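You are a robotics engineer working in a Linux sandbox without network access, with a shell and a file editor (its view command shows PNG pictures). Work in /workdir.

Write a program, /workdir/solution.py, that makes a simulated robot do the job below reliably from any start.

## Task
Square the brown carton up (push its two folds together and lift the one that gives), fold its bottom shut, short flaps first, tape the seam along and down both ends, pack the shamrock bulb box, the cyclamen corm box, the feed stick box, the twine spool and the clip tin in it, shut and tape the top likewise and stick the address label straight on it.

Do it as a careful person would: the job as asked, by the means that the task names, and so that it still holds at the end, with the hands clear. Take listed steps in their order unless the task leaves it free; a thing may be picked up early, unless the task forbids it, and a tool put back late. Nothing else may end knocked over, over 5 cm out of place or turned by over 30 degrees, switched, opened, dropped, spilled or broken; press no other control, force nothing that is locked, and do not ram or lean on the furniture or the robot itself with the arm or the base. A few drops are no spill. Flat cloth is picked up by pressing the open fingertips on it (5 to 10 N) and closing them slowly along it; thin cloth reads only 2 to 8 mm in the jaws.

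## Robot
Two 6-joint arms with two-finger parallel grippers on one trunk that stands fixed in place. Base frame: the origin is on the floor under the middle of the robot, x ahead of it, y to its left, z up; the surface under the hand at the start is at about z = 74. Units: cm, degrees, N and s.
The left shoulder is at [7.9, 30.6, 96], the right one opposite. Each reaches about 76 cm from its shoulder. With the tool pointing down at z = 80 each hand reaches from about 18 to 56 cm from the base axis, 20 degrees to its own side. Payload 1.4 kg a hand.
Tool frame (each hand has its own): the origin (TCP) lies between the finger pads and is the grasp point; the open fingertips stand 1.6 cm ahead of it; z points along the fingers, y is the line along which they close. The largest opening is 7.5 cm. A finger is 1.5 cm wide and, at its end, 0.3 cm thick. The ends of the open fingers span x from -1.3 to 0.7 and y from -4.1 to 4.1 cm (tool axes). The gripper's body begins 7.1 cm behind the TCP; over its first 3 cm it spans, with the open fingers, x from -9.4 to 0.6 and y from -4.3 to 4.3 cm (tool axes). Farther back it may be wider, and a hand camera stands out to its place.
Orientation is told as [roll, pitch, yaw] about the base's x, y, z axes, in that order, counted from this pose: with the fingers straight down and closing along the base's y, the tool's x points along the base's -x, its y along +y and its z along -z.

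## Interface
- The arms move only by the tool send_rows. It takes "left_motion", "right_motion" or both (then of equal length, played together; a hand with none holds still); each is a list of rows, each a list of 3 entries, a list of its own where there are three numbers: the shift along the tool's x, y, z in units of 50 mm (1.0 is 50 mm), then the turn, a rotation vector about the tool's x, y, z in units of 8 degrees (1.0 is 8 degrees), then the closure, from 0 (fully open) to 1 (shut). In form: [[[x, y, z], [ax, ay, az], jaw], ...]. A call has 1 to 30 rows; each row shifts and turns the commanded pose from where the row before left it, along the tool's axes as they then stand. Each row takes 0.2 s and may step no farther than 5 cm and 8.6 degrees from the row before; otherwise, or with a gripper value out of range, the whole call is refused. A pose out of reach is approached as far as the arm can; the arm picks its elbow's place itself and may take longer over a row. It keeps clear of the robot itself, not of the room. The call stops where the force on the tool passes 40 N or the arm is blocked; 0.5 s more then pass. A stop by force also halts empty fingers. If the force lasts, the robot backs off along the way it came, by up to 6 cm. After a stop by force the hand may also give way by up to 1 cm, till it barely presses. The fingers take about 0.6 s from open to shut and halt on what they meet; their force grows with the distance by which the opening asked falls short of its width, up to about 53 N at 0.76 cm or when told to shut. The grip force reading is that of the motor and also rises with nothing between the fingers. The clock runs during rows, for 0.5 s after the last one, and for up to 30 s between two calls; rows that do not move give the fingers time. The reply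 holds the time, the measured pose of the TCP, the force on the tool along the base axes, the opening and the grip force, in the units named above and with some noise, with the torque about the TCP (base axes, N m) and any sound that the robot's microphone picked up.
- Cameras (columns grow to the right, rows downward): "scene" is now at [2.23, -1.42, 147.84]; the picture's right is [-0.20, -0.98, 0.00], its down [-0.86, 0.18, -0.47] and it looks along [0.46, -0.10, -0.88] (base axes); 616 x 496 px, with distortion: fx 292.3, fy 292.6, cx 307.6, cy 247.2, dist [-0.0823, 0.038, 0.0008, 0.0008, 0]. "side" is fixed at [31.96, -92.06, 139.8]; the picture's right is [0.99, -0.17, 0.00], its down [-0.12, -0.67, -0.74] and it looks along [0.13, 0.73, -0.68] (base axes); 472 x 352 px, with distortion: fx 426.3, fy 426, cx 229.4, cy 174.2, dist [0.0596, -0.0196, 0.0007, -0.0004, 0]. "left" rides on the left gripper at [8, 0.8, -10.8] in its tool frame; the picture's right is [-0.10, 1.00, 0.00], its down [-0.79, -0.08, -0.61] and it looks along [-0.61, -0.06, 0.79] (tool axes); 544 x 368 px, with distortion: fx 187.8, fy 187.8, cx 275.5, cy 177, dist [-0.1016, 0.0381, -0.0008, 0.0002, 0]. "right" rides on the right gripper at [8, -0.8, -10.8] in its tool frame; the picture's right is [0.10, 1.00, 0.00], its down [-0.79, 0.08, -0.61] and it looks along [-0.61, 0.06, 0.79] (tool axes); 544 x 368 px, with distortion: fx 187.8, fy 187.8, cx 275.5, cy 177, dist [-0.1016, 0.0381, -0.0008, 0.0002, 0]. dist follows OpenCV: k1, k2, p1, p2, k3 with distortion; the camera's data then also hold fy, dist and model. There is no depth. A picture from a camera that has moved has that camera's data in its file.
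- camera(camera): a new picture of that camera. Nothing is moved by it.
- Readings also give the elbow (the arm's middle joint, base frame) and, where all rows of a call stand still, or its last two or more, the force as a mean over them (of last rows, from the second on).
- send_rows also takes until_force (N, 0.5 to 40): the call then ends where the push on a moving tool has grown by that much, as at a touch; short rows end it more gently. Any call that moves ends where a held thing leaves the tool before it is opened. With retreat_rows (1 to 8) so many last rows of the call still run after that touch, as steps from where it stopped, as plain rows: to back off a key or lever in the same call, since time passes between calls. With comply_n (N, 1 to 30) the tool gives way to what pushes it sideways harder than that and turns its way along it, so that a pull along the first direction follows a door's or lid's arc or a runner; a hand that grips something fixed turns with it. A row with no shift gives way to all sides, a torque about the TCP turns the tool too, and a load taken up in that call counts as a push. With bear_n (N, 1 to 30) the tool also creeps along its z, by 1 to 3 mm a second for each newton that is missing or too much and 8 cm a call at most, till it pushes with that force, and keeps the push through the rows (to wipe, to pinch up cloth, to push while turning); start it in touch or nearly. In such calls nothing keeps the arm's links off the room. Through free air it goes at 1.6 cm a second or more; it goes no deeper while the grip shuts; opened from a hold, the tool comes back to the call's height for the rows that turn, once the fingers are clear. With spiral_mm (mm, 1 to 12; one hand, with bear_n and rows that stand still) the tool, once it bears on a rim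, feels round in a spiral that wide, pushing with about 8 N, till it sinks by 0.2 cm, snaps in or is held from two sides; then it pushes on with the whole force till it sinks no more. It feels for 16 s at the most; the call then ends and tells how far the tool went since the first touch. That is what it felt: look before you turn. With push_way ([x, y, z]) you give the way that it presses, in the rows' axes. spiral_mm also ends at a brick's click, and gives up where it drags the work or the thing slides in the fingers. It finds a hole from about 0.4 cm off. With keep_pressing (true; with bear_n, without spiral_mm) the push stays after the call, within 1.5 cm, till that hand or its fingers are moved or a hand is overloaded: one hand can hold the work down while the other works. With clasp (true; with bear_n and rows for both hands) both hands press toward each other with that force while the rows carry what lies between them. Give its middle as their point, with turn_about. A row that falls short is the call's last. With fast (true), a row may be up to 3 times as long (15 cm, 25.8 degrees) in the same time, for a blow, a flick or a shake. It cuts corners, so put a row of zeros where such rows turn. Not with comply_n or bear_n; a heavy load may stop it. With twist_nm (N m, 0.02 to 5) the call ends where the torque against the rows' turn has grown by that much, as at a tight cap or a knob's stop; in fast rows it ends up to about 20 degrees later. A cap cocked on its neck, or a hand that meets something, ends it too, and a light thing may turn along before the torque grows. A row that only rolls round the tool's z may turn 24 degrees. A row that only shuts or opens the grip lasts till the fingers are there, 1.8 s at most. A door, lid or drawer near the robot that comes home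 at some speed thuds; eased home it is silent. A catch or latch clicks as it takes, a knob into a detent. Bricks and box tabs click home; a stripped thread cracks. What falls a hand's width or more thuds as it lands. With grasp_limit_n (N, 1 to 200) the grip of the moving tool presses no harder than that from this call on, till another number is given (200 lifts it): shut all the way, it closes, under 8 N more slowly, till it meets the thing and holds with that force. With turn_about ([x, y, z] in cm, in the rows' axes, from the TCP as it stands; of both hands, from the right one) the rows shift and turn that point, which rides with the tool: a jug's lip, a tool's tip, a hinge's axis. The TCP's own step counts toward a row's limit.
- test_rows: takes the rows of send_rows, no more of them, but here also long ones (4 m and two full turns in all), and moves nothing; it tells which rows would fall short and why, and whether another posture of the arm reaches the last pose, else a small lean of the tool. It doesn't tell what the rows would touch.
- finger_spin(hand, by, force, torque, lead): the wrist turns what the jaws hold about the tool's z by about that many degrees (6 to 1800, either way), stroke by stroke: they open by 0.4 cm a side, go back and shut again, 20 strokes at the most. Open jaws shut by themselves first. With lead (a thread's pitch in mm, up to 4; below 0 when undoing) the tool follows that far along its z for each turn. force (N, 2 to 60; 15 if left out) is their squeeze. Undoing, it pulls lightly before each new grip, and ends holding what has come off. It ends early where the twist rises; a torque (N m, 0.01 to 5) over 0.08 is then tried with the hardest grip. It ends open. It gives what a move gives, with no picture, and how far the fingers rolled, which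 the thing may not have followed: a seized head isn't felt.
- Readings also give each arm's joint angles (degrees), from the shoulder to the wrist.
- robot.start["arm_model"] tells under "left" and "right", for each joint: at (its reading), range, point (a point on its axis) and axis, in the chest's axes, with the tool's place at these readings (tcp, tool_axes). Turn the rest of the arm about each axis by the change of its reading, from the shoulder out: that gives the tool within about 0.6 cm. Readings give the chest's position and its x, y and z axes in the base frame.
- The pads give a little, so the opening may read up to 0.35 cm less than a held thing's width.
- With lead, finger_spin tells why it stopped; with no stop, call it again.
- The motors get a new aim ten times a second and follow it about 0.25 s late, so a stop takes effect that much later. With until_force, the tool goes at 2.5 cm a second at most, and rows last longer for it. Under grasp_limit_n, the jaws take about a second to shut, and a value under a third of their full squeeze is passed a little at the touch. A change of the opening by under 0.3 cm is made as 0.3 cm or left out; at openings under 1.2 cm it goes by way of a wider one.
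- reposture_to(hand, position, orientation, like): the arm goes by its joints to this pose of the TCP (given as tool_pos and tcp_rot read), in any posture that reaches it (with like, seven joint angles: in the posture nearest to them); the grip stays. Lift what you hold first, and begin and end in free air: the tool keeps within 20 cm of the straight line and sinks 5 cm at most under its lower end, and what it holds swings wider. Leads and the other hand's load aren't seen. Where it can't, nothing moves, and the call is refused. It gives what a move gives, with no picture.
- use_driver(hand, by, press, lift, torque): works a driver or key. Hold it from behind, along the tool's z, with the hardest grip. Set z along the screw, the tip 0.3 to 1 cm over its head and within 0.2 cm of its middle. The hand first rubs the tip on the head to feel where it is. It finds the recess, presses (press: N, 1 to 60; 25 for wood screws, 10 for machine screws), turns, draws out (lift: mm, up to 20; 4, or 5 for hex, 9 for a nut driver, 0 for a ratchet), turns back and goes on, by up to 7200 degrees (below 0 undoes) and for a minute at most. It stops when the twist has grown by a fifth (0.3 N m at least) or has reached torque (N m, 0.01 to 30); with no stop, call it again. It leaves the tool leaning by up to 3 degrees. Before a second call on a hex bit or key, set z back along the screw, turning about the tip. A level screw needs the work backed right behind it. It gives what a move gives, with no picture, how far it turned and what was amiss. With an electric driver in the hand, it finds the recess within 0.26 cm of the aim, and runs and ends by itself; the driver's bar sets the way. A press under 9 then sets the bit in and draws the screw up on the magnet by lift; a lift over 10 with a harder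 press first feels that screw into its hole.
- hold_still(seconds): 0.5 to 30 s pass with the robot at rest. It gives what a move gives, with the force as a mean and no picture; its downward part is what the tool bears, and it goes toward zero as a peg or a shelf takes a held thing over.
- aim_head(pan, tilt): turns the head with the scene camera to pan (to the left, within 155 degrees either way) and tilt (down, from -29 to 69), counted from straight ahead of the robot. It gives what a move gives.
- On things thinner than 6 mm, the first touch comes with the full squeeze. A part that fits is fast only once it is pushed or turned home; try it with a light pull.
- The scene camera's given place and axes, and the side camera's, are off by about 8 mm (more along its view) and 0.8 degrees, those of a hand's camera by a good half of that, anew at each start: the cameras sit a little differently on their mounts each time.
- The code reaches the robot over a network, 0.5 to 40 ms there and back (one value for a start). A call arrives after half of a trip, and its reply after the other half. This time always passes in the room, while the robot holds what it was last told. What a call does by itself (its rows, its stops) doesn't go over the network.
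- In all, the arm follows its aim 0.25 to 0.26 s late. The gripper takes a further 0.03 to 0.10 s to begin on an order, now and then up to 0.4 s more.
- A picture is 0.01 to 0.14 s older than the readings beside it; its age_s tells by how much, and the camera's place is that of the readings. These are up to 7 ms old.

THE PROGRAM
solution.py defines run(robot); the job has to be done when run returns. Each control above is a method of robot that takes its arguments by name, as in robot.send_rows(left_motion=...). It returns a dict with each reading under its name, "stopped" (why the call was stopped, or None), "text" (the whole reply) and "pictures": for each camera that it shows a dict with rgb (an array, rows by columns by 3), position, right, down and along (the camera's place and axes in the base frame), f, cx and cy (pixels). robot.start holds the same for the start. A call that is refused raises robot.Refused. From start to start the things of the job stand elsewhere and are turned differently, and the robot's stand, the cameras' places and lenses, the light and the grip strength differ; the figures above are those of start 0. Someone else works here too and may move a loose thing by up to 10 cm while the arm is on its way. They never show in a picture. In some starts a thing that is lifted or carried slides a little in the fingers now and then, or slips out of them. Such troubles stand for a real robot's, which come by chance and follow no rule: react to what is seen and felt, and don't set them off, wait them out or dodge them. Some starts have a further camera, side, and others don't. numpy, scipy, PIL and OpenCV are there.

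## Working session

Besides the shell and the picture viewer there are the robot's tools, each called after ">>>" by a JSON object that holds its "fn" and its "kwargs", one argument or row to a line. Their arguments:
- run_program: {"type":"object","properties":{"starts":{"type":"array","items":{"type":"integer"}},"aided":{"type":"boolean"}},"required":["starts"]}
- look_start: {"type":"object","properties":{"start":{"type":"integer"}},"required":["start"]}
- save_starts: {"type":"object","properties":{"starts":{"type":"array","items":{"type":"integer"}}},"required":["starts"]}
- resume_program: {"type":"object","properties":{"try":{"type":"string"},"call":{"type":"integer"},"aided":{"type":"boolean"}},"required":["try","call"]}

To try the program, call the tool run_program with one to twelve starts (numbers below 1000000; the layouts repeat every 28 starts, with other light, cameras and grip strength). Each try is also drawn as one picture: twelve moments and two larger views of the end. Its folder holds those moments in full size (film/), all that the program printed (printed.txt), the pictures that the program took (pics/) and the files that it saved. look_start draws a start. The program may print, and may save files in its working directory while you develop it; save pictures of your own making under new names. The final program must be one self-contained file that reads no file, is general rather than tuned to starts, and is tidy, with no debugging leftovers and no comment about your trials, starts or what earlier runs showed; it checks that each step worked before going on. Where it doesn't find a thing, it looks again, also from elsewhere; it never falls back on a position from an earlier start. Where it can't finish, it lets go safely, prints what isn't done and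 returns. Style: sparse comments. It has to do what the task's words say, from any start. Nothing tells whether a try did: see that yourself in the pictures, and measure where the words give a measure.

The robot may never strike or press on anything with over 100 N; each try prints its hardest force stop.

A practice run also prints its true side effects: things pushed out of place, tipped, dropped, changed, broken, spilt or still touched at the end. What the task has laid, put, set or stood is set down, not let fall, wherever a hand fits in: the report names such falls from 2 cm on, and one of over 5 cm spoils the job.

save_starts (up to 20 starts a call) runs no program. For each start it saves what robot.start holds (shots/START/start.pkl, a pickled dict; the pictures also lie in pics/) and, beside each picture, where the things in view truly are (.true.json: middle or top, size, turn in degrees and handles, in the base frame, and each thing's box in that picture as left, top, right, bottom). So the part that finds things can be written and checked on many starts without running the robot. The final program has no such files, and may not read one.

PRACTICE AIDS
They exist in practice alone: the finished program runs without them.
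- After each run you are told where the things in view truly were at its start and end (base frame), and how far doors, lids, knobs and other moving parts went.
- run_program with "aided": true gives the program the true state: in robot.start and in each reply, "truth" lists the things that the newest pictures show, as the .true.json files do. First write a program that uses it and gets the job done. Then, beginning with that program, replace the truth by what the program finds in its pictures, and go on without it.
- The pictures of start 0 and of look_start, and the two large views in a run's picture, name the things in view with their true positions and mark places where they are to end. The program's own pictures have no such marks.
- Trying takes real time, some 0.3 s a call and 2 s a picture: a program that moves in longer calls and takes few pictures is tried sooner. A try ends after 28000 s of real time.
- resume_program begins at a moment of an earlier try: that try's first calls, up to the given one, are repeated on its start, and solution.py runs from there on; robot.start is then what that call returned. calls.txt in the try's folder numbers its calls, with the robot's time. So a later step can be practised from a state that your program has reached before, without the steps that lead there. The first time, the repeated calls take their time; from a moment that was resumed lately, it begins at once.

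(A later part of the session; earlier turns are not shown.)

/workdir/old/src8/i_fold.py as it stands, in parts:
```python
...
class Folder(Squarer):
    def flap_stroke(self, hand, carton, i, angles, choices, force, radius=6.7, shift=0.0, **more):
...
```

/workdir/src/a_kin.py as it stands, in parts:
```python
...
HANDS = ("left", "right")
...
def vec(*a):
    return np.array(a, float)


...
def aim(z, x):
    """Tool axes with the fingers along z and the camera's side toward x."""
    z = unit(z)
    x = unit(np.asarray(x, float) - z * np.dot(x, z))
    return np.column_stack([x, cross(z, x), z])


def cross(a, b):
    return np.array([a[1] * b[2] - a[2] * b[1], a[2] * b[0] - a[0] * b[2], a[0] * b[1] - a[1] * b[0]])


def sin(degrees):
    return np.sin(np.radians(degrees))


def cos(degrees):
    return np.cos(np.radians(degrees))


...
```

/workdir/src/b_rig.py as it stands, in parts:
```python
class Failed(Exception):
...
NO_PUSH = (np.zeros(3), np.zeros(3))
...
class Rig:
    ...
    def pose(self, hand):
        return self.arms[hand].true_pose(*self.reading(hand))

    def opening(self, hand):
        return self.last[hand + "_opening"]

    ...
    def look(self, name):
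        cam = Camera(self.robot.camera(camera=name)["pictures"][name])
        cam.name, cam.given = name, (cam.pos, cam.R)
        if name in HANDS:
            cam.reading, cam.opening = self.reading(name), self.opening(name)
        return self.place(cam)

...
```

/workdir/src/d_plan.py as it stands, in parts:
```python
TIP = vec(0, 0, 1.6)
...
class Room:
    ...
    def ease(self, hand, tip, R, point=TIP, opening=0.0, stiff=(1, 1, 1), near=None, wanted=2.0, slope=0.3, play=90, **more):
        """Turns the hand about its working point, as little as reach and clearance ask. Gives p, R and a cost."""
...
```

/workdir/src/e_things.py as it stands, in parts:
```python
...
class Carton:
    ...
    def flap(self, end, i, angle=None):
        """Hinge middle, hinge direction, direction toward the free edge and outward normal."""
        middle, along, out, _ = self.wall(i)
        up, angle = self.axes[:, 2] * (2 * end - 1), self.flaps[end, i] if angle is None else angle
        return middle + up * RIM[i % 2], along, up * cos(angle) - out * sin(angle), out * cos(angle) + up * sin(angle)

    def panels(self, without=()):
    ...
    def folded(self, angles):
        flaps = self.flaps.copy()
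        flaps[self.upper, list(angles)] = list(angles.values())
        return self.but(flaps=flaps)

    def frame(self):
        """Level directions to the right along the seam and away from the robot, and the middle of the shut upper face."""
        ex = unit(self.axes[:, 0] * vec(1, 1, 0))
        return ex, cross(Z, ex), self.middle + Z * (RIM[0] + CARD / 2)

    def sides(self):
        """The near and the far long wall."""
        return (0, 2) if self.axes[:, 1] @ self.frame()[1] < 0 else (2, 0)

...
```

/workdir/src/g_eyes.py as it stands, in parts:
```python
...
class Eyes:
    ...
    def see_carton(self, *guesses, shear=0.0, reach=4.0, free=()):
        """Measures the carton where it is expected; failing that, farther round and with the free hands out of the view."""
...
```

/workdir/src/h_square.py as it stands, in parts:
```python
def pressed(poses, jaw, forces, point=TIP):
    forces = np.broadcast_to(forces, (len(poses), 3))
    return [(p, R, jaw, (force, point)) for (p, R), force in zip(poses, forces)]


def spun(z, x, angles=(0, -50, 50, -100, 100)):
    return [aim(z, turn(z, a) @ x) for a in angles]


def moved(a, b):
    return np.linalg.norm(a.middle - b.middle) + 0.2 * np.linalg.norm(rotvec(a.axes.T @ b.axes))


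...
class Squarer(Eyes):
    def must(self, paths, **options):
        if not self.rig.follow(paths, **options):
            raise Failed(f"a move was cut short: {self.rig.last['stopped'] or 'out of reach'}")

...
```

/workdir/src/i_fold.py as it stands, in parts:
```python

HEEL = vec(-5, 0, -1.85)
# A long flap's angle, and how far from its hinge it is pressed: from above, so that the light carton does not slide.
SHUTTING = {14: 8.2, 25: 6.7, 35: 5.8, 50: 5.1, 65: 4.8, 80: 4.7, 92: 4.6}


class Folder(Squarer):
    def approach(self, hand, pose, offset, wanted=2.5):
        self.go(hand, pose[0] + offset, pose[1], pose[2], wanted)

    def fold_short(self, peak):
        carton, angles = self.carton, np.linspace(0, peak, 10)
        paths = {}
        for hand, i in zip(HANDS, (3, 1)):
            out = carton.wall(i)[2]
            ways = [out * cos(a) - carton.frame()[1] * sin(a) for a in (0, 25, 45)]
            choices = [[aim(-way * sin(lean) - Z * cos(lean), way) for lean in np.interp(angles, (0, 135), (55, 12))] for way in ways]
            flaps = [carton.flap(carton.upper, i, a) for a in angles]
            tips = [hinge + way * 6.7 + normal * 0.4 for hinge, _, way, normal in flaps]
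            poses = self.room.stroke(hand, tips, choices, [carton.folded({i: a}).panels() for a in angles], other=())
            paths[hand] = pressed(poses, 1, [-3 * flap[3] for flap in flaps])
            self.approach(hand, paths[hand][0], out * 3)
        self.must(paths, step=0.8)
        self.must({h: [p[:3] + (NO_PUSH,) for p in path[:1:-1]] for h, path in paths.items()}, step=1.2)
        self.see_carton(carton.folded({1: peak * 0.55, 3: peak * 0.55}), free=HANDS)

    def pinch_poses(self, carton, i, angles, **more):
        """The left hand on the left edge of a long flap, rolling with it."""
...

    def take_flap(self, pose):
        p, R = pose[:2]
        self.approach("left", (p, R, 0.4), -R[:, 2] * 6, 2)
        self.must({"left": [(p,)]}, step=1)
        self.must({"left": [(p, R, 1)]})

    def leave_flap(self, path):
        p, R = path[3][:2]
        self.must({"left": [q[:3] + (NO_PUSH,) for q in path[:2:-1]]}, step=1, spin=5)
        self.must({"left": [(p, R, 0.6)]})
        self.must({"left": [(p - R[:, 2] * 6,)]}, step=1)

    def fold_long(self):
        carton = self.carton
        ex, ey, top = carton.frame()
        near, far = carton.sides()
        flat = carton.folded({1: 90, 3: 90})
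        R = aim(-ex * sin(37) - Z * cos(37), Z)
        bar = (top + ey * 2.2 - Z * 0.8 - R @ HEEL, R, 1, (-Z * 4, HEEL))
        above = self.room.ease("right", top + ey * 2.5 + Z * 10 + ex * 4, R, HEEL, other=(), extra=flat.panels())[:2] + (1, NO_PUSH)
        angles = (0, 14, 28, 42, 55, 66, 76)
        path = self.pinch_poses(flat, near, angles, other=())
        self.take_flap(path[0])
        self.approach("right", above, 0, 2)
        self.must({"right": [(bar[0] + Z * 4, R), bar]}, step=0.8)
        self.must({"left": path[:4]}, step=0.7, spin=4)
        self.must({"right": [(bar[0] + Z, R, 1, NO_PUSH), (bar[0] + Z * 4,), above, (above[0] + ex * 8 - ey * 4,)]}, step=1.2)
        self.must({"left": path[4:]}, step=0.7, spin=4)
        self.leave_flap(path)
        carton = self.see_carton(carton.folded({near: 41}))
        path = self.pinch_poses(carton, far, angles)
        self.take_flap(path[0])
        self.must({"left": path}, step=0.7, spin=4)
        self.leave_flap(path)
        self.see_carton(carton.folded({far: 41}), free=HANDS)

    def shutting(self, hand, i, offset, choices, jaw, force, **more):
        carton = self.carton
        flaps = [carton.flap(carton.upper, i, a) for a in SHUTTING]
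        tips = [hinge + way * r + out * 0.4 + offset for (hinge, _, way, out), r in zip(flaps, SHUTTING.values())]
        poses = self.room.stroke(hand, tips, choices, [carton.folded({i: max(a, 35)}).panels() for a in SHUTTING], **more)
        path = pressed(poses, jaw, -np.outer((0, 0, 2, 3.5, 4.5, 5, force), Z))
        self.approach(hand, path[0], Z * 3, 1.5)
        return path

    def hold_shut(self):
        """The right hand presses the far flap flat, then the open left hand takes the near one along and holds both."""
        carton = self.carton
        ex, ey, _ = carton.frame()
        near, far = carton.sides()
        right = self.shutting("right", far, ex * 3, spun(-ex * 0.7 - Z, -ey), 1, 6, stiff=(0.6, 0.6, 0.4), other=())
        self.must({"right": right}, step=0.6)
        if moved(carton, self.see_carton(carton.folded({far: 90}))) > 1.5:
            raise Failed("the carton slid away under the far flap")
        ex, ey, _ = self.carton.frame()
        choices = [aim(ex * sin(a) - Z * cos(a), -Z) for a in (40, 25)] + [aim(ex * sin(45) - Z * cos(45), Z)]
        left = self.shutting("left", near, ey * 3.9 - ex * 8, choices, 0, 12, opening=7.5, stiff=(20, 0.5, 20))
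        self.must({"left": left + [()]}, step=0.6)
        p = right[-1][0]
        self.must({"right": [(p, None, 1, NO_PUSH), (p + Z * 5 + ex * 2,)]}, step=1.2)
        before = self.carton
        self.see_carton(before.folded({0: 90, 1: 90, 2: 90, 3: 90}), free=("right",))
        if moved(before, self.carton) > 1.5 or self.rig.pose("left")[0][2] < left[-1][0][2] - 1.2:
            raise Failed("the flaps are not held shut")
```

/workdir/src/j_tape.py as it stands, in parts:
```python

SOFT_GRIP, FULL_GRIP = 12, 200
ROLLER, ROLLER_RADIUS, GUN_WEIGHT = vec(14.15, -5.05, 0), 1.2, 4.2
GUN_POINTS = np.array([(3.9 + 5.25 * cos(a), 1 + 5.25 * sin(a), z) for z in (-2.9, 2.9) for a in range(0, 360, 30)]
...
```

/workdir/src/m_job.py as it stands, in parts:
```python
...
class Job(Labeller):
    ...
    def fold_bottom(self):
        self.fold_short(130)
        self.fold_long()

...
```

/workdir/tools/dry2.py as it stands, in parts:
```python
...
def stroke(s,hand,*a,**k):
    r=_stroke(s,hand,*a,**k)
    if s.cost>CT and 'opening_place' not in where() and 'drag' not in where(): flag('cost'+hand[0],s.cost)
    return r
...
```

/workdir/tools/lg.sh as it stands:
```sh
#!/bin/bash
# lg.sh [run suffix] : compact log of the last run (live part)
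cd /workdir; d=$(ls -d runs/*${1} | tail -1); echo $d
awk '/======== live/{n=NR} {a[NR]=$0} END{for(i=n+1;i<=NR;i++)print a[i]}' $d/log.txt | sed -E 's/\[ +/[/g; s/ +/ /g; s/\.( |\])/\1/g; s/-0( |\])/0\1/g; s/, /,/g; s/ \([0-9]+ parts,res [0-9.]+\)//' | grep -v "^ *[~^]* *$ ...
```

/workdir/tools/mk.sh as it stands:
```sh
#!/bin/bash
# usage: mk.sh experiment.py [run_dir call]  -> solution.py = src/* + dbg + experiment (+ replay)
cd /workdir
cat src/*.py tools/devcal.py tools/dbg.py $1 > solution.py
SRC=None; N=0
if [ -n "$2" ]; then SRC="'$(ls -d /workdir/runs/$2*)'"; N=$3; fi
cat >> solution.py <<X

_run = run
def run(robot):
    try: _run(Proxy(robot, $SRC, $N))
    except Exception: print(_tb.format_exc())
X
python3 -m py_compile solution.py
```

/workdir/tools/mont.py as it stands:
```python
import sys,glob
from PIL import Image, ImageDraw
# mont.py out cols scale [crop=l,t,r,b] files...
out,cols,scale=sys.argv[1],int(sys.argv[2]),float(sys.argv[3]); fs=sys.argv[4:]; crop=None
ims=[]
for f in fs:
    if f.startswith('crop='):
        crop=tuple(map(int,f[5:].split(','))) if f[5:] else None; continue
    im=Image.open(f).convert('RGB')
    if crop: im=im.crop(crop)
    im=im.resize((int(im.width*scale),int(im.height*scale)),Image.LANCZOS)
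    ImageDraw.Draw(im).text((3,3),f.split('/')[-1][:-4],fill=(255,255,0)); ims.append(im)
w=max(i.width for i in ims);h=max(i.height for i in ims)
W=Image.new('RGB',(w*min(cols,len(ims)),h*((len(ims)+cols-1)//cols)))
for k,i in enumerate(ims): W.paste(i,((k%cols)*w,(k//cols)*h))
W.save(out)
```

```bash
cd /workdir && ls runs/072_start4/film runs/072_start4/pics | head -30; grep -n "def hold_shut" -A22 old/src6/h_fold.py; grep -l "hold_shut" runs/*/solution.py 2>/dev/null | head -3; sed -n 1,40p exp/e27.py | cut -c1-200
```

```text
runs/072_start4/film:
00_331s.png
01_331s.png
02_349s.png
03_349s.png
04_367s.png
05_367s.png
06_391s.png
07_391s.png
08_391s.png
09_391s.png
10_391s.png
11_391s.png

runs/072_start4/pics:
192_right.json
192_right.png
196_scene.json
196_scene.png
84:    def hold_shut(self, carton):
85-        """The right hand presses the far flap flat, then the open left hand takes the near one along and holds both."""
86-        ex, ey, _ = carton.frame()
87-        near, far = carton.sides()
88-        angles = (18, 35, 50, 65, 80, 92)
89-        right = self.flap_stroke("right", carton, far, angles, spun(-ex * 0.7 - Z, -ey), 4, 6.3, 3, stiff=(0.6, 0.6, 0.4), other=())
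90-        self.approach("right", right[0], ey + Z, carton, 2)
91-        self.must({"right": [right[0][:3]] + right[1:]}, step=0.6)
92-        carton = carton.folded({far: 90})
93-        flaps = [carton.flap(carton.upper, near, a) for a in angles]
94-        tips = [hinge + way * r + out * 0.4 + ey * 3.9 - ex * 8 for (hinge, _, way, out), r in zip(flaps, np.linspace(6, 4.6, 6))]
95-        scenes = [carton.folded({near: a}).panels() for a in angles]
96-        choices = [aim(ex * sin(a) - Z * cos(a), -Z) for a in (40, 25)] + [aim(ex * sin(45) - Z * cos(45), Z)]
97-        poses = self.room.stroke("left", tips, choices, scenes, opening=7.5, stiff=(20, 0.5, 20))
98-        report(self.room,'left',poses,'hold')
99-        left = pressed(poses, 0, [-f[3] * n for f, n in zip(flaps, (0, 3, 4, 5, 7, 12))])
100-        self.approach("left", left[0], Z * 3.5, carton, 1.5)
101-        self.must({"left": left + [()]}, step=0.6)
102-        p = right[-1][0]
103-        self.must({"right": [(p, None, 1, NO_PUSH), (p + Z * 5 + ex * 2,)]}, step=1.2)
104-        return carton.folded({0: 90, 1: 90, 2: 90, 3: 90})
runs/051_start4/solution.py
runs/052_start4/solution.py
runs/053_start4/solution.py
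def run(robot):
    rig,room,d=restore(robot); c=d['c']; H=Packer(rig,room); H.carton=c
    for k in list(room.boxes):
        if k.endswith(('box','spool','tin','gun')): del room.boxes[k]
    gun=(vec(41.9,-54,76.9),turn(Z,-128)); room.boxes.update(gun_boxes(gun))
    c=H.fold_short(c,126); rig.look('scene'); c=true_carton(c)
    c=H.fold_long(c); rig.look('scene'); c=true_carton(c); checkpoint(rig,room,c=c)
    c=H.tip_over(c,(44,-20),heading(-56),0,(0,0.3),0)
    rig.look('scene'); H.carton=c=true_carton(c); checkpoint(rig,room,c=c)
    c=H.hold_shut(c); show(rig,'hold'); rig.look('scene'); H.carton=c=true_carton(c)
    H.take_gun(gun,WORK_GRIP)
    H.tape(c)
    G=turn(Z,-112); gun=(vec(43,-48,76.9)-G@CARRY_GRIP[0]*vec(1,1,0),G)
    H.lay_gun(gun,WORK_GRIP); H.rest('right',c); H.rest('left',c); rig.look('scene'); c=true_carton(c); truth(rig,'gun'); checkpoint(rig,room,c=c)
```

View /workdir/runs/072_start4/film.png

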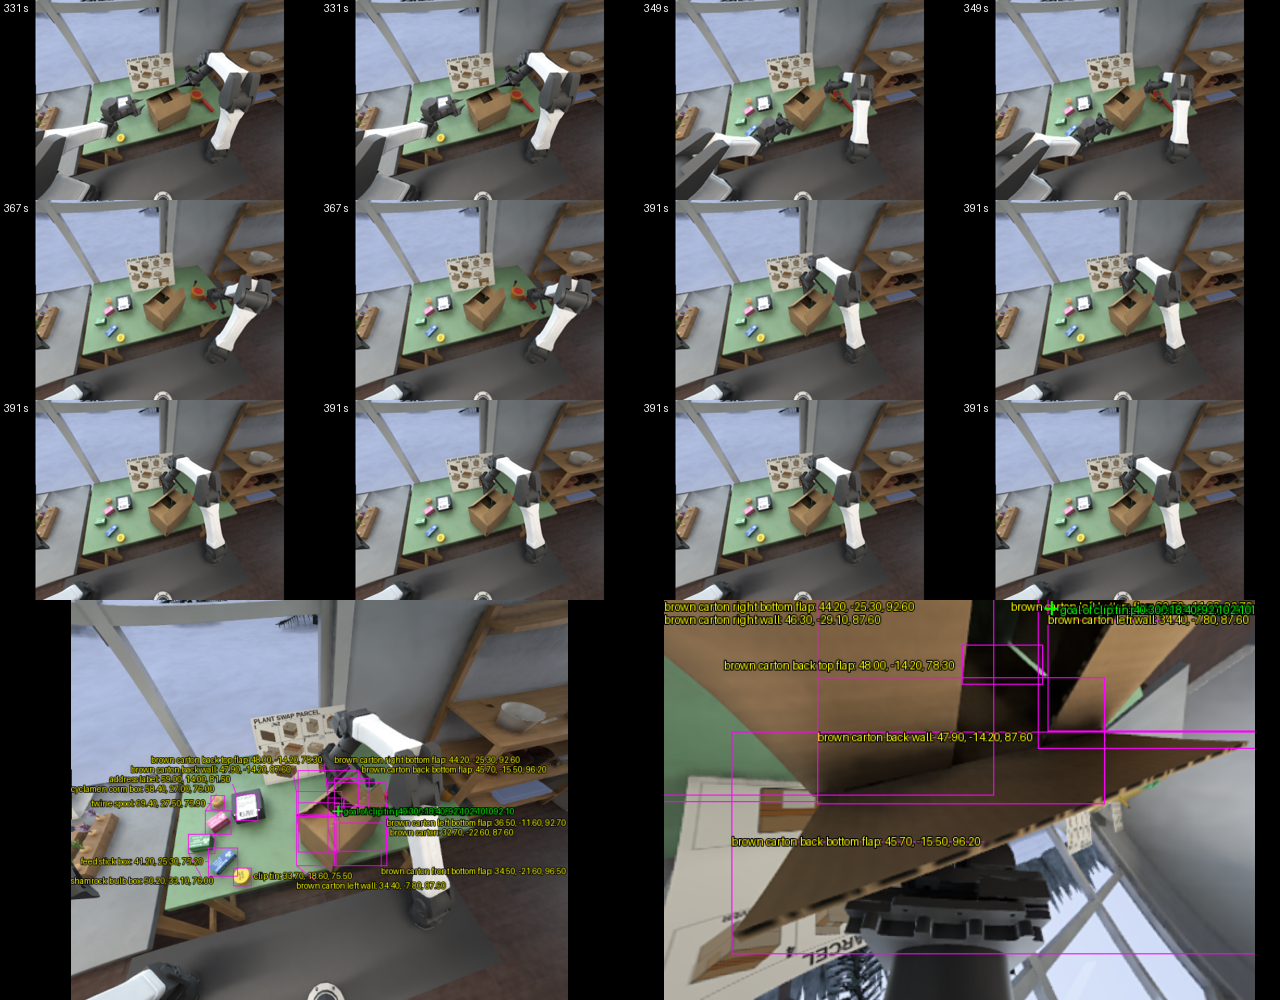

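```bash
cd /workdir && python3 - <<'E'
s=open('src/i_fold.py').read()
a=s.index("# A long flap's angle"); b=s.index("\n\nclass Folder")
s=s[:a]+s[b:]
s=s.replace('''            flaps = [carton.flap(carton.upper, i, a) for a in angles]
            tips = [hinge + way * 6.7 + normal * 0.4 for hinge, _, way, normal in flaps]
            poses = self.room.stroke(hand, tips, choices, [carton.folded({i: a}).panels() for a in angles], other=())
            paths[hand] = pressed(poses, 1, [-3 * flap[3] for flap in flaps])
''','''            paths[hand] = self.flap_stroke(hand, i, angles, choices, other=())
''')
s=s.replace("    def approach(",'''    def flap_stroke(self, hand, i, angles, choices, offset=0.0, radius=6.7, **more):
        carton = self.carton
        flaps = [carton.flap(carton.upper, i, a) for a in angles]
        tips = [hinge + way * radius + out * 0.4 + offset for hinge, _, way, out in flaps]
        poses = self.room.stroke(hand, tips, choices, [carton.folded({i: a}).panels() for a in angles], **more)
        return pressed(poses, 1, [-3 * flap[3] for flap in flaps])

    def approach(''')
s=s[:s.index("    def shutting(")]+'''    def hold_shut(self):
        """The hands press the long flaps in against each other, so that the carton stays; then the left one opens and holds both."""
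        rig, carton = self.rig, self.carton
        ex, ey, _ = carton.frame()
        near, far = carton.sides()
        choices = [aim(ex * sin(a) - Z * cos(a), -Z) for a in (40, 25)] + [aim(ex * sin(45) - Z * cos(45), Z)]
        self.carton = shut = carton.folded({0: 90, 1: 90, 2: 90, 3: 90})
        last = self.flap_stroke("left", near, (70, 92), choices, ey * 3.9 - ex * 8, 4.6, opening=7.5, stiff=(20, 0.5, 20), other=())
        self.carton = carton
        left = self.flap_stroke("left", near, (8, 22, 36, 50, 62, 70), [last[0][1]], -ex * 8, stiff=(5, 0.5, 20), other=())
        right = self.flap_stroke("right", far, (8, 22, 36, 50, 70, 92), spun(-ex * 0.7 - Z, -ey), -ex * 3, stiff=(0.6, 0.6, 0.4), other=left[-1:])
        self.approach("left", left[0], Z * 3 - ey, 1.5)
        self.approach("right", right[0], Z * 3 + ey, 1.5)
        self.must({"left": [left[0][:3]] + left[1:], "right": [right[0][:3]] + right[1:] + [(None, None, 1, (-Z * 6, TIP))]}, step=0.6)
        self.must({"left": [(*last[0][:2], 0), (*last[1][:2], 0, (-Z * 12, TIP)), ()]}, step=0.6)
        p = right[-1][0]
        self.must({"right": [(p, None, 1, NO_PUSH), (p + Z * 5 + ex * 4,)]}, step=1.2)
        self.see_carton(shut, free=("right",))
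        if moved(shut, self.carton) > 2.5 or abs(rig.pose("left")[0][2] - last[1][0][2]) > 1.2:
            raise Failed("the flaps are not held shut")
'''
open('src/i_fold.py','w').write(s)
E
tools/mk.sh exp/job.py 071 149
```

```text
(no output)
```

>>> {"fn": "resume_program", "kwargs": {
  "try": "071_start4",
  "call": 149,
  "aided": true
}}

```text
start 4: the program ran to its end; ended at 465 s after 23 calls; force stops 0; side effects: parcel back bottom is still touched; sp gun is still touched; picture: runs/073_start4/film.png
truly, at the start (base frame, cm): brown carton middle [49.5, -6.5, 74.2], turned -90.0 degrees; shamrock bulb box middle [50.2, 33.1, 76.0], turned 86.0 degrees; brown carton inside top [45.0, -6.5, 82.8], turned -90.0 degrees; cyclamen corm box middle [58.4, 27.0, 76.0], turned 121.0 degrees; feed stick box middle [41.2, 25.3, 75.2], turned 130.0 degrees; twine spool middle [69.4, 27.5, 75.9], turned 145.0 degrees; clip tin middle [39.6, 13.8, 75.5], turned -174.0 degrees; address label middle [59.0, 14.0, 81.5], turned -90.0 degrees; brown carton front bottom flap middle [40.1, -6.5, 74.2], turned to 0.0 degrees (shut 90.0, open 0.0); brown carton left bottom flap middle [40.5, -3.0, 74.9], turned to 0.0 degrees (shut 90.0, open 0.0); brown carton back bottom flap middle [40.1, -23.5, 75.2], turned to 0.0 degrees (shut 90.0, open 0.0); brown carton left wall middle [49.5, -3.0, 74.9], turned to 2.0 degrees (shut 90.0, open 0.0); brown carton right bottom flap middle [40.5, -27.0, 74.5], turned to -0.0 degrees (shut 90.0, open 0.0); brown carton back wall middle [49.5, -23.5, 75.2], turned to 178.0 degrees (shut 90.0, open 0.0); spider plantlet middle [49.9, 73.3, 79.8], turned 90.0 degrees; brown carton right wall middle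 [49.5, -27.0, 74.5], turned to 2.0 degrees (shut 90.0, open 0.0)
truly, at the end (base frame, cm): brown carton middle [37.6, -19.6, 87.6], turned -62.0 degrees; shamrock bulb box middle [50.2, 33.1, 76.0], turned 86.0 degrees; brown carton inside top [45.3, -15.6, 92.1], turned -62.0 degrees; cyclamen corm box middle [58.4, 27.0, 76.0], turned 121.0 degrees; feed stick box middle [41.2, 25.3, 75.2], turned 130.0 degrees; twine spool middle [69.4, 27.5, 75.9], turned 145.0 degrees; clip tin middle [33.7, 18.6, 75.5], turned 6.0 degrees; address label middle [59.0, 14.0, 81.5], turned -90.0 degrees; brown carton left bottom flap middle [41.6, -8.5, 92.4], turned to 89.0 degrees (shut 90.0, open 0.0); red tape gun middle [35.0, 1.1, 108.3], turned -67.0 degrees; brown carton back bottom flap middle [49.6, -13.2, 94.8], turned to 60.5 degrees (shut 90.0, open 0.0); brown carton left wall middle [39.6, -4.7, 87.6], turned to 90.2 degrees (shut 90.0, open 0.0); brown carton back wall middle [53.0, -11.5, 87.6], turned to 89.8 degrees (shut 90.0, open 0.0); brown carton front bottom flap middle [41.3, -17.6, 93.6], turned to 78.6 degrees (shut 90.0, open 0.0); brown carton left top flap middle [39.6, -4.7, 78.6], turned to 0.0 degrees (shut 90.0, open 0.0); brown carton back top flap middle [52.9, -11.5, 78.3], turned to 1.1 degrees (shut 90.0, open 0.0)
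truly, parts that move: brown carton front bottom flap turns from 90 (shut) to 0 (open) degrees: 0 at the start, 0 to 90.3 on the way, 78.6 at the end; brown carton left bottom flap turns from 90 (shut) to 0 (open) degrees: 0 at the start, 0 to 90 on the way, 89 at the end; brown carton back bottom flap turns from 90 (shut) to 0 (open) degrees: 0 at the start, 0 to 86.2 on the way, 60.5 at the end; brown carton left wall turns from 90 (shut) to 0 (open) degrees: 2 at the start, 2 to 90.2 on the way, 90.2 at the end; brown carton right bottom flap turns from 90 (shut) to 0 (open) degrees: -0 at the start, -0 to 90 on the way, 90 at the end; brown carton back wall turns from 90 (shut) to 0 (open) degrees: 178 at the start, 89.8 to 178 on the way, 89.8 at the end; brown carton right wall turns from 90 (shut) to 0 (open) degrees: 2 at the start, 2 to 90.2 on the way, 90.2 at the end; brown carton right top flap turns from 90 (shut) to 0 (open) degrees: -0 at the start, -0 to -0 on the way, -0 at the end
```

```bash
cd /workdir && W=190 tools/lg.sh | grep -v "^ File\|^ self\.\|^ try\|^ step" | head -50; ls runs/073_start4/film runs/073_start4/pics
```

```text
runs/073_start4
=== STEP 4 taping the bottom at call 149 clock 379 cpu 1
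#151 390s go<approach | l p[31.7 -14 104.1] e[-0.3 0.3 0.3] a0 F[-3 5 -4] o0.0
#152 397s go<approach | r p[50.2 -10.1 103.6] e[0.2 -0.3 0.2] a0 F[-6 0 -2] o0.0
#153 403s hold_shut<tape_seam | l p[36.8 -10.6 96.9] e[-0.6 0 0 ] a0 F[0 -2 2] o0.0 | r p[45.3 -13.4 95.3] e[0.8 0.6 1.5] a4 F[-2 2 9] o0.0
#154 406s hold_shut<tape_seam | l p[37.8 -9.9 94.5] e[-1.6 -0.6 0 ] a2 F[-6 1 11] o7.45
#155 409s hold_shut<tape_seam | r p[46.9 -17.1 98.9] e[0.1 0.2 0.1] a3 F[8 0 2] o0.0
#156 SEE hold_shut<tape_seam carton [45.4 -15.6 87.7] way -60.7 shear 90 fits 0.56/0.00
 carton [46 -15.2 87.6] moved[0.6 0.5 -0.1] turned[0 0 -2] shear 90 flaps [[90,90,47,90],[0,0,0,0]]
#157 413s go<take_gun | r p[51.6 -51.4 86.8] e[0.3 0 0.3] a0 F[6 1 0] o5.65
#158 SEE gun by right: [51.8 -58.9 -100 ]
#159 415s take_gun<tape_seam | r p[51.7 -52.2 77 ] e[0.4 0.1 0.4] a0 F[-6 1 2] o5.65
#160 416s take_gun<tape_seam | r p[51.5 -52.2 76.8] e[0.2 0.1 0.2] a0 F[-1 1 1] o2.17
#161 418s take_gun<tape_seam | r p[51.3 -52.2 81 ] e[0 0.1 -0.6] a1 F[6 -1 -6] o2.17
#162 423s go<tape | r p[58.1 -37.1 107.2] e[0.3 -0.1 -0.2] a0 F[6 -2 -2] o2.17
#163 425s tape<tape_seam | r p[56.5 -34.5 107.4] e[0.4 -0.5 0 ] a0 F[2 0 -3] o2.17 | l p[38 -9.8 94.5] e[-1.3 -0.5 0 ] a2 F[0 -3 15] o7.45
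 >> #164 heard: rip,rip
#164 428s tape<tape_seam | r p[56.2 -34 111.2] e[0.2 -0.1 0.3] a1 F[1 -4 -5] o2.17 | l p[38.1 -9.9 94.6] e[-1.2 -0.6 0.1] a1 F[-3 2 14] o7.45
#165 433s tape<tape_seam | r p[53.7 -29.2 114.7] e[0.4 -0.2 0.3] a0 F[2 -2 -2] o2.17 | l p[38.2 -9.8 94.5] e[-1.2 -0.5 0 ] a1 F[-2 -2 13] o7.45
 >> #166 heard: snap
#166 438s tape<tape_seam | r p[48 -19.3 115 ] e[0.2 0 0.2] a1 F[2 -1 2] o2.17 | l p[38.2 -9.8 94.5] e[-1.1 -0.5 0 ] a1 F[-1 -2 14] o7.45
#167 441s let_go<tape | l p[38.2 -8.2 98.1] e[-0.4 -0.3 -0.4] a1 F[-1 -1 -1] o7.48
#168 448s go<approach | l p[46.9 -3.6 97.6] e[0 -0.1 0.7] a1 F[2 -1 1] o0.0
#169 451s hold_aside<tape | l p[48.4 -3 94.5] e[1.4 0.5 1.6] a4 F[2 2 17] o0.0
 >> #172 right hand out of reach,approached as far as the arm can: row 15 (row 15: the arm would meet the other arm; short by 0.4 cm and 1.0 degrees) | the left forearm leant on something,up
#172 465s tape<tape_seam | r p[32.5 7 111.2] e[0.7 -2.2 5.5] a8 F[-2 -7 0] o2.17
Traceback (most recent call last):
<run_path>.Failed: a move was cut short: out of reach
runs/073_start4/film:
00_379s.png
01_379s.png
02_403s.png
03_403s.png
04_409s.png
05_409s.png
06_433s.png
07_433s.png
08_456s.png
09_456s.png
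10_465s.png
11_465s.png

runs/073_start4/pics:
193_right.json
193_right.png
201_scene.json
201_scene.png
203_right.json
203_right.png
```

```bash
cd /workdir && cat tools/zoom.py | head -20; python3 tools/mont.py v/a.png 3 2.2 crop=230,130,430,300 runs/073_start4/film/02_403s.png runs/073_start4/pics/201_scene.png runs/073_start4/film/06_433s.png
```

```text
"""zoom.py cam x,y,z half_cm lastN cols px [run]: upright views of a 3D spot -> v/a.png"""
import sys,glob,json,numpy as np,cv2
cam,pt,half,n,cols,px=sys.argv[1],np.array(eval(sys.argv[2]),float),float(sys.argv[3]),int(sys.argv[4]),int(sys.argv[5]),int(sys.argv[6])
run=sorted(glob.glob('/workdir/runs/'+(sys.argv[7] if len(sys.argv)>7 else '')+'*'))[-1]
tiles=[]
for f in sorted(glob.glob(f'{run}/pics/*_{cam}.png'))[-n:]:
    j=json.load(open(f[:-4]+'.json')); j=j.get('camera',j) if not 'position' in j else j
    pos=np.array(j['position']); R=np.column_stack([j['right'],j['down'],j['along']])
    d=pt-pos; d/=np.linalg.norm(d); r=np.cross(d,[0,0,1.]); r/=np.linalg.norm(r); dn=np.cross(d,r)
    u=np.linspace(-half,half,px); P=pt+u[None,:,None]*r+u[:,None,None]*dn
    K=np.array([[j['f'],0,j['cx']],[0,j.get('fy',j['f']),j['cy']],[0,0,1]])
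    uv=cv2.projectPoints(((P-pos)@R).reshape(-1,3),np.zeros(3),np.zeros(3),K,np.array(j.get('dist',[0]*5),float))[0].reshape(px,px,2).astype('f4')
    t=cv2.remap(cv2.imread(f),uv,None,cv2.INTER_CUBIC); cv2.putText(t,f.split('/')[-1][:3],(2,12),0,.4,(0,255,255)); tiles.append(t)
tiles+=[0*tiles[0]]*(-len(tiles)%cols)
cv2.imwrite('/workdir/v/a.png',np.vstack([np.hstack(tiles[i:i+cols]) for i in range(0,len(tiles),cols)]))
```

View /workdir/v/a.png

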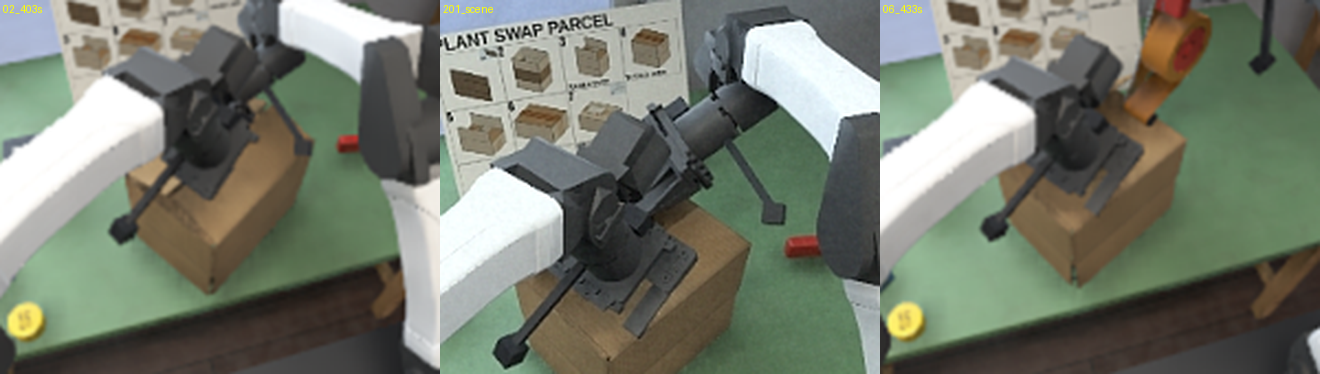

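```bash
cd /workdir && python3 - <<'E'
s=open('src/i_fold.py').read()
s=s[:s.index("    def hold_shut(")]+'''    def hold_shut(self):
        """The hands press the long flaps in against each other, so that the carton stays; then the left one opens and holds both."""
        rig, carton = self.rig, self.carton
        ex, ey, _ = carton.frame()
        near, far = carton.sides()
        choices = [aim(ex * sin(a) - Z * cos(a), -Z) for a in (40, 25)] + [aim(ex * sin(45) - Z * cos(45), Z)]

        def holding(choices):
            ex, ey, _ = self.carton.frame()
            self.carton = self.carton.folded({far: 90})
            return self.flap_stroke("left", near, (66, 92), choices, ey * 4.2 - ex * 8, 4.6, opening=7.5, stiff=(20, 0.5, 20), other=())

        R = holding(choices)[0][1]
        self.carton, angles = carton, (8, 22, 36, 50, 62)
        left = self.flap_stroke("left", near, angles, [R], -ex * 7, stiff=(5, 0.5, 20), other=())
        right = self.flap_stroke("right", far, angles, spun(-ex * 0.7 - Z, -ey), -ex * 7, stiff=(0.6, 0.6, 0.4), other=left[-1:])
        self.approach("left", left[0], Z * 3 - ey, 1.5)
        self.approach("right", right[0], Z * 3 + ey, 1.5)
        self.must({"left": [left[0][:3]] + left[1:], "right": [right[0][:3]] + right[1:]}, step=0.6)
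        if moved(carton, self.see_carton(carton.folded({near: 62, far: 62}))) > 4:
            raise Failed("the carton slid away under the long flaps")
        ex = self.carton.frame()[0]
        p, R = self.flap_stroke("right", far, (92,), [right[-1][1]], -ex * 2, 6, stiff=(2, 2, 2), other=())[0][:2]
        self.must({"right": [(p, R, 1, (-Z * 3, TIP)), (p, R, 1, (-Z * 7, TIP))]}, step=0.6)
        first, last = holding([left[-1][1]])
        self.must({"left": [(*first[:2], 0, first[3]), (*last[:2], 0, last[3]), (None, None, 0, (-Z * 12, TIP)), ()]}, step=0.5)
        self.must({"right": [(p, None, 1, NO_PUSH), (p + Z * 7 + ex * 6,)]}, step=1.2)
        self.see_carton(self.carton.folded({0: 90, 1: 90, 2: 90, 3: 90}), free=("right",))
        rig.look("right")
        if abs(rig.pose("left")[0][2] - last[0][2]) > 1.2:
            raise Failed("the flaps are not held shut")
'''
open('src/i_fold.py','w').write(s)
E
tools/mk.sh exp/job.py 071 149
```

```text
(no output)
```

>>> {"fn": "resume_program", "kwargs": {
  "try": "071_start4",
  "call": 149,
  "aided": true
}}

```text
start 4: the program ran to its end; ended at 403 s after 6 calls; force stops 0; side effects: parcel back bottom is still touched; parcel front bottom is still touched; picture: runs/074_start4/film.png
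truly, at the start (base frame, cm): brown carton middle [49.5, -6.5, 74.2], turned -90.0 degrees; shamrock bulb box middle [50.2, 33.1, 76.0], turned 86.0 degrees; brown carton inside top [45.0, -6.5, 82.8], turned -90.0 degrees; cyclamen corm box middle [58.4, 27.0, 76.0], turned 121.0 degrees; feed stick box middle [41.2, 25.3, 75.2], turned 130.0 degrees; twine spool middle [69.4, 27.5, 75.9], turned 145.0 degrees; clip tin middle [39.6, 13.8, 75.5], turned -174.0 degrees; address label middle [59.0, 14.0, 81.5], turned -90.0 degrees; brown carton front bottom flap middle [40.1, -6.5, 74.2], turned to 0.0 degrees (shut 90.0, open 0.0); brown carton left bottom flap middle [40.5, -3.0, 74.9], turned to 0.0 degrees (shut 90.0, open 0.0); brown carton back bottom flap middle [40.1, -23.5, 75.2], turned to 0.0 degrees (shut 90.0, open 0.0); brown carton left wall middle [49.5, -3.0, 74.9], turned to 2.0 degrees (shut 90.0, open 0.0); brown carton right bottom flap middle [40.5, -27.0, 74.5], turned to -0.0 degrees (shut 90.0, open 0.0); brown carton back wall middle [49.5, -23.5, 75.2], turned to 178.0 degrees (shut 90.0, open 0.0); spider plantlet middle [49.9, 73.3, 79.8], turned 90.0 degrees; brown carton right wall middle [49.5, -27.0, 74.5], turned to 2.0 degrees (shut 90.0, open 0.0)
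truly, at the end (base frame, cm): brown carton middle [33.0, -20.9, 87.8], turned -75.0 degrees; shamrock bulb box middle [50.2, 33.1, 76.0], turned 86.0 degrees; brown carton inside top [41.5, -18.7, 92.2], turned -75.0 degrees; cyclamen corm box middle [58.4, 27.0, 76.0], turned 121.0 degrees; feed stick box middle [41.2, 25.3, 75.2], turned 130.0 degrees; twine spool middle [69.4, 27.5, 75.9], turned 145.0 degrees; clip tin middle [33.7, 18.6, 75.5], turned 6.0 degrees; address label middle [59.0, 14.0, 81.5], turned -90.0 degrees; brown carton left bottom flap middle [39.5, -11.0, 92.6], turned to 87.7 degrees (shut 90.0, open 0.0); brown carton front bottom flap middle [36.1, -20.1, 95.9], turned to 45.2 degrees (shut 90.0, open 0.0); brown carton back bottom flap middle [46.6, -17.3, 95.3], turned to 52.8 degrees (shut 90.0, open 0.0); brown carton left wall middle [38.4, -6.9, 87.7], turned to 90.2 degrees (shut 90.0, open 0.0); brown carton back wall middle [49.8, -16.5, 87.6], turned to 89.8 degrees (shut 90.0, open 0.0); brown carton right bottom flap middle [43.4, -26.3, 92.6], turned to 87.3 degrees (shut 90.0, open 0.0); brown carton left top flap middle [38.3, -6.9, 78.7], turned to 0.0 degrees (shut 90.0, open 0.0); brown carton back top flap middle [49.4, -16.6, 78.3], turned to 4.2 degrees (shut 90.0, open 0.0)
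truly, parts that move: brown carton front bottom flap turns from 90 (shut) to 0 (open) degrees: 0 at the start, 0 to 45.2 on the way, 45.2 at the end; brown carton left bottom flap turns from 90 (shut) to 0 (open) degrees: 0 at the start, 0 to 87.7 on the way, 87.7 at the end; brown carton back bottom flap turns from 90 (shut) to 0 (open) degrees: 0 at the start, 0 to 52.8 on the way, 52.8 at the end; brown carton left wall turns from 90 (shut) to 0 (open) degrees: 2 at the start, 2 to 90.2 on the way, 90.2 at the end; brown carton right bottom flap turns from 90 (shut) to 0 (open) degrees: -0 at the start, -0 to 87.3 on the way, 87.3 at the end; brown carton back wall turns from 90 (shut) to 0 (open) degrees: 178 at the start, 89.8 to 178 on the way, 89.8 at the end; brown carton right wall turns from 90 (shut) to 0 (open) degrees: 2 at the start, 2 to 90.2 on the way, 90.2 at the end; brown carton right top flap turns from 90 (shut) to 0 (open) degrees: -0 at the start, -0 to -0 on the way, -0 at the end
```

```bash
cd /workdir && W=190 tools/lg.sh | grep -v "^ File\|^ self\.\|^ try\|^ step" | head -12; python3 tools/mont.py v/a.png 2 2.2 crop=200,100,460,340 runs/074_start4/pics/*_scene.png runs/073_start4/film/00_379s.png; cat src/c_shape.py
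```

```text
runs/074_start4
=== STEP 4 taping the bottom at call 149 clock 379 cpu 1
#151 390s go<approach | l p[32.3 -14.7 103.9] e[-0.2 0.4 0.1] a0 F[-3 5 -4] o0.0
#153 398s go<approach | r p[48.3 -7.2 103.3] e[0.5 -0.4 0.6] a0 F[-2 0 1] o0.0
#154 403s hold_shut<tape_seam | l p[36.5 -13.1 99.9] e[-1.1 -1.5 2.1] a5 F[-7 1 5] o0.0 | r p[44.8 -10 96.3] e[1.8 0.4 -0.5] a10 F[6 2 1] o0.0
#155 SEE hold_shut<tape_seam carton [41.2 -19.1 87.7] way -75.2 shear 90 fits 0.59/0.01
 carton [41.4 -18.7 87.7] moved[0.3 0.4 0 ] turned[0 1 0] shear 90 flaps [[45,87,53,88],[0,0,4,0]]
Traceback (most recent call last):
<run_path>.Failed: the carton slid away under the long flaps


def edge_points(corners, closed=False, step=1.0):
    corners = np.array(list(corners) + [corners[0]] * closed, float)
    return np.vstack([np.linspace(a, b, int(np.linalg.norm(b - a) / step) + 2) for a, b in zip(corners, corners[1:])])


@lru_cache(64)
def hand_points(opening):
    """Points on the fingers, and on the rest of the hand, in the tool's frame."""
    fingers, body = [], []
    for side in (-1, 1):
        for inner in (0, 1):
            outline = [(0.7, 2.8, -6), (0.7, 2.8, -4.7), (0.7, 0.3, 1.6), (-0.6, 0.3, 1.6), (-3, 1.2, -1.2), (-6.5, 2.4, -4), (-9.4, 2.8, -5.3)]
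            fingers.append(edge_points([(x, side * (opening / 2 + y * (1 - inner)), z) for x, y, z in outline], True))
    for z in (-6, -8.4):
        body.append(edge_points([(0.6, 4.5, z), (-9.4, 4.5, z), (-9.4, -4.5, z), (0.6, -4.5, z)], True, 1.5))
    ring = np.radians(np.arange(0, 360, 45))
    for z in (-10.5, -13, -16, -19):
        body.append(np.column_stack([2.9 * np.cos(ring) - HAND_SIDE, 2.9 * np.sin(ring), z + 0 * ring]))
    body.append(edge_points([(-1.5, 0, -12.2), (8, 0, -12.2)]))
    for y in (-1.9, 1.9):
        body.append([(7.3, y, -12), (8.9, y, -10.4), (10.5, y, -12), (8.9, y, -13.6)])
    return np.vstack(fingers), np.vstack(body)


def arm_balls(hand, q):
    """Middles and radii of balls that cover the arm from the elbow to the wrist."""
    points, axes = chain(hand, q)[:2]
    middles = np.vstack([np.linspace(points[1], points[2], 5), np.linspace(points[2], points[3], 7)[1:], points[4], points[4] + axes[4] * 4.5])
    return middles, vec(4.5, 4.5, 4.5, 4.5, 5, 4, 3.5, 3.5, 3.5, 3.5, 4, 3.3, 3.3)


class Box:
    def __init__(self, middle, axes, size, name=""):
        self.middle, self.axes, self.half, self.name = np.array(middle, float), axes, np.array(size, float) / 2, name

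    def distance(self, points):
        d = np.abs((points - self.middle) @ self.axes) - self.half
        return np.linalg.norm(np.maximum(d, 0), axis=-1) + np.minimum(d.max(-1), 0)

    def corners(self):
        signs = np.array([(i, j, k) for i in (-1, 1) for j in (-1, 1) for k in (-1, 1)])
        return self.middle + (signs * self.half) @ self.axes.T
```

View /workdir/v/a.png

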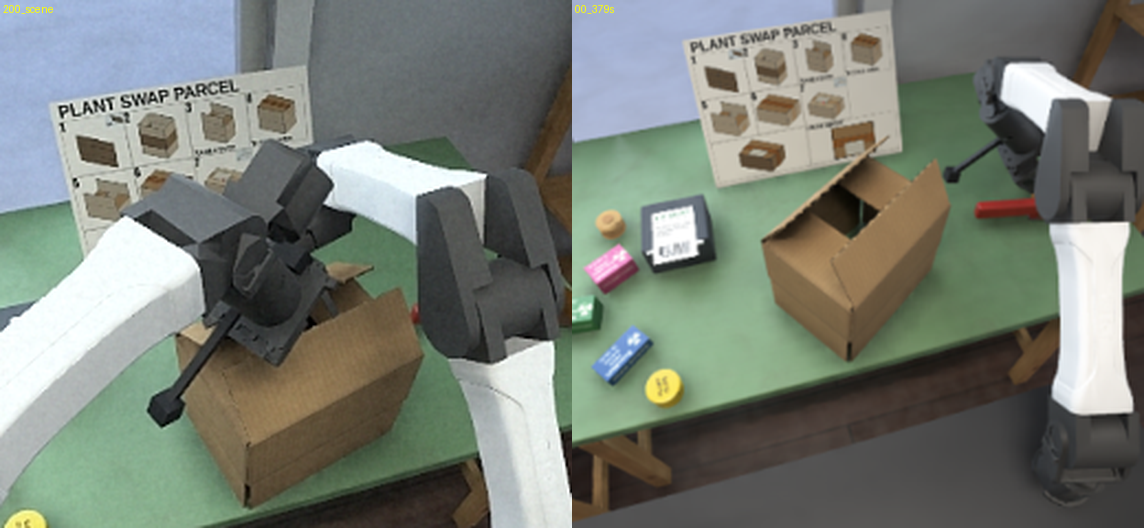

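```bash
cd /workdir && python3 - <<'E'
s=open('src/i_fold.py').read()
s=s[:s.index("    def take_flap(")]+'''    def take_flap(self, pose):
        p, R = pose[:2]
        self.approach("left", (p, R, 0.3), -R[:, 2] * 6, 2)
        if moved(self.carton, self.see_carton()) > 1:
            raise Failed("the carton has moved")
        self.must({"left": [(p,)]}, step=1)
        self.must({"left": [(p, R, 1)]}, grasp_limit_n=FULL_GRIP)
        if not 0.12 < self.rig.opening("left") < 0.6:
            raise Failed("the long flap was not gripped")

    def leave_flap(self, pose, jaw):
        p, R = pose[:2]
        self.must({"left": [(p, R, jaw, NO_PUSH)]})
        self.must({"left": [(p - R[:, 2] * 6,)]}, step=1)

    def fold_near(self):
        """The right hand's fingers bar the short flaps until the near long one lies over them."""
        carton = self.carton
        ex, ey, top = carton.frame()
        near = carton.sides()[0]
        flat = carton.folded({1: 90, 3: 90})
        R = aim(-ex * sin(37) - Z * cos(37), Z)
        bar = (top + ey * 2.2 - Z * 0.8 - R @ HEEL, R, 1, (-Z * 4, HEEL))
        above = self.room.ease("right", top + ey * 2.5 + Z * 10 + ex * 4, R, HEEL, other=(), extra=flat.panels())[:2] + (1, NO_PUSH)
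        path = self.pinch_poses(flat, near, (0, 14, 28, 42, 55, 66, 76), other=())
        self.take_flap(path[0])
        self.approach("right", above, 0, 2)
        self.must({"right": [(bar[0] + Z * 4, R), bar]}, step=0.8)
        self.must({"left": path[:4]}, step=0.7, spin=4)
        self.must({"right": [(bar[0] + Z, R, 1, NO_PUSH), (bar[0] + Z * 4,), above, (above[0] + ex * 8 - ey * 4,)]}, step=1.2)
        self.must({"left": path[4:] + [pose[:3] + (NO_PUSH,) for pose in path[:2:-1]]}, step=0.8, spin=4)
        self.leave_flap(path[3], 0.6)
        self.see_carton(flat.folded({near: 33}), free=HANDS)

    def hold_shut(self):
        """The left hand bends the far flap down and the right one pins it; then the open left hand takes the near one along and holds both."""
        rig, carton = self.rig, self.carton
        ex = carton.frame()[0]
        near, far = carton.sides()
        path = self.pinch_poses(carton, far, np.linspace(carton.flaps[carton.upper, far], 64, 5), other=())
        right = self.flap_stroke("right", far, (64, 78, 92), spun(-ex * 0.7 - Z, -cross(Z, ex)), ex * 3, 6.2, stiff=(0.6, 0.6, 0.4), other=())
        self.take_flap(path[0])
        self.must({"left": path}, step=0.7, spin=4)
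        self.carton = carton.folded({far: 64})
        self.approach("right", right[0], Z * 4, 2)
        self.must({"right": [right[0][:3], right[0]]}, step=0.6)
        self.leave_flap(path[-1], 0.72)
        self.must({"right": right[1:] + [(None, None, 1, (-Z * 14, TIP))]}, step=0.6)
        carton = self.see_carton(carton.folded({far: 90}))
        ex, ey, _ = carton.frame()
        choices = [aim(ex * sin(a) - Z * cos(a), -Z) for a in (40, 25)] + [aim(ex * sin(45) - Z * cos(45), Z)]
        left = self.flap_stroke("left", near, (10, 30, 50, 65, 80, 92), choices, ey * 4.1 - ex * 8, np.linspace(6.2, 4.8, 6), opening=7.5, stiff=(20, 0.5, 20))
        left = [(p, R, 0, push) for p, R, _, push in left]
        self.approach("left", left[0], Z * 3.5, 1.5)
        self.must({"left": [left[0][:3]] + left[1:] + [(None, None, 0, (-Z * 12, TIP)), ()]}, step=0.6)
        p = right[-1][0]
        self.must({"right": [(p, None, 1, NO_PUSH), (p + Z * 7 + ex * 4,)]}, step=1.2)
        self.see_carton(carton.folded({0: 90, 1: 90, 2: 90, 3: 90}), free=("right",))
        rig.look("right")
        if moved(carton, self.carton) > 2 or abs(rig.pose("left")[0][2] - left[-1][0][2]) > 1.2:
            raise Failed("the flaps are not held shut")
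'''
s=s.replace("tips = [hinge + way * radius + out * 0.4 + offset for hinge, _, way, out in flaps]","tips = [hinge + way * r + out * 0.4 + offset for (hinge, _, way, out), r in zip(flaps, np.broadcast_to(radius, len(flaps)))]")
s=s.replace("HEEL = vec(-5, 0, -1.85)\n","HEEL = vec(-5, 0, -1.85)\nSOFT_GRIP, FULL_GRIP = 12, 200\n")
open('src/i_fold.py','w').write(s)
s=open('src/j_tape.py').read()
s=s.replace("SOFT_GRIP, FULL_GRIP = 12, 200\n","")
open('src/j_tape.py','w').write(s)
s=open('src/m_job.py').read()
s=s.replace("fold_long()","fold_near()")
open('src/m_job.py','w').write(s)
E
tools/mk.sh exp/job.py 069 100
```

```text
(no output)
```

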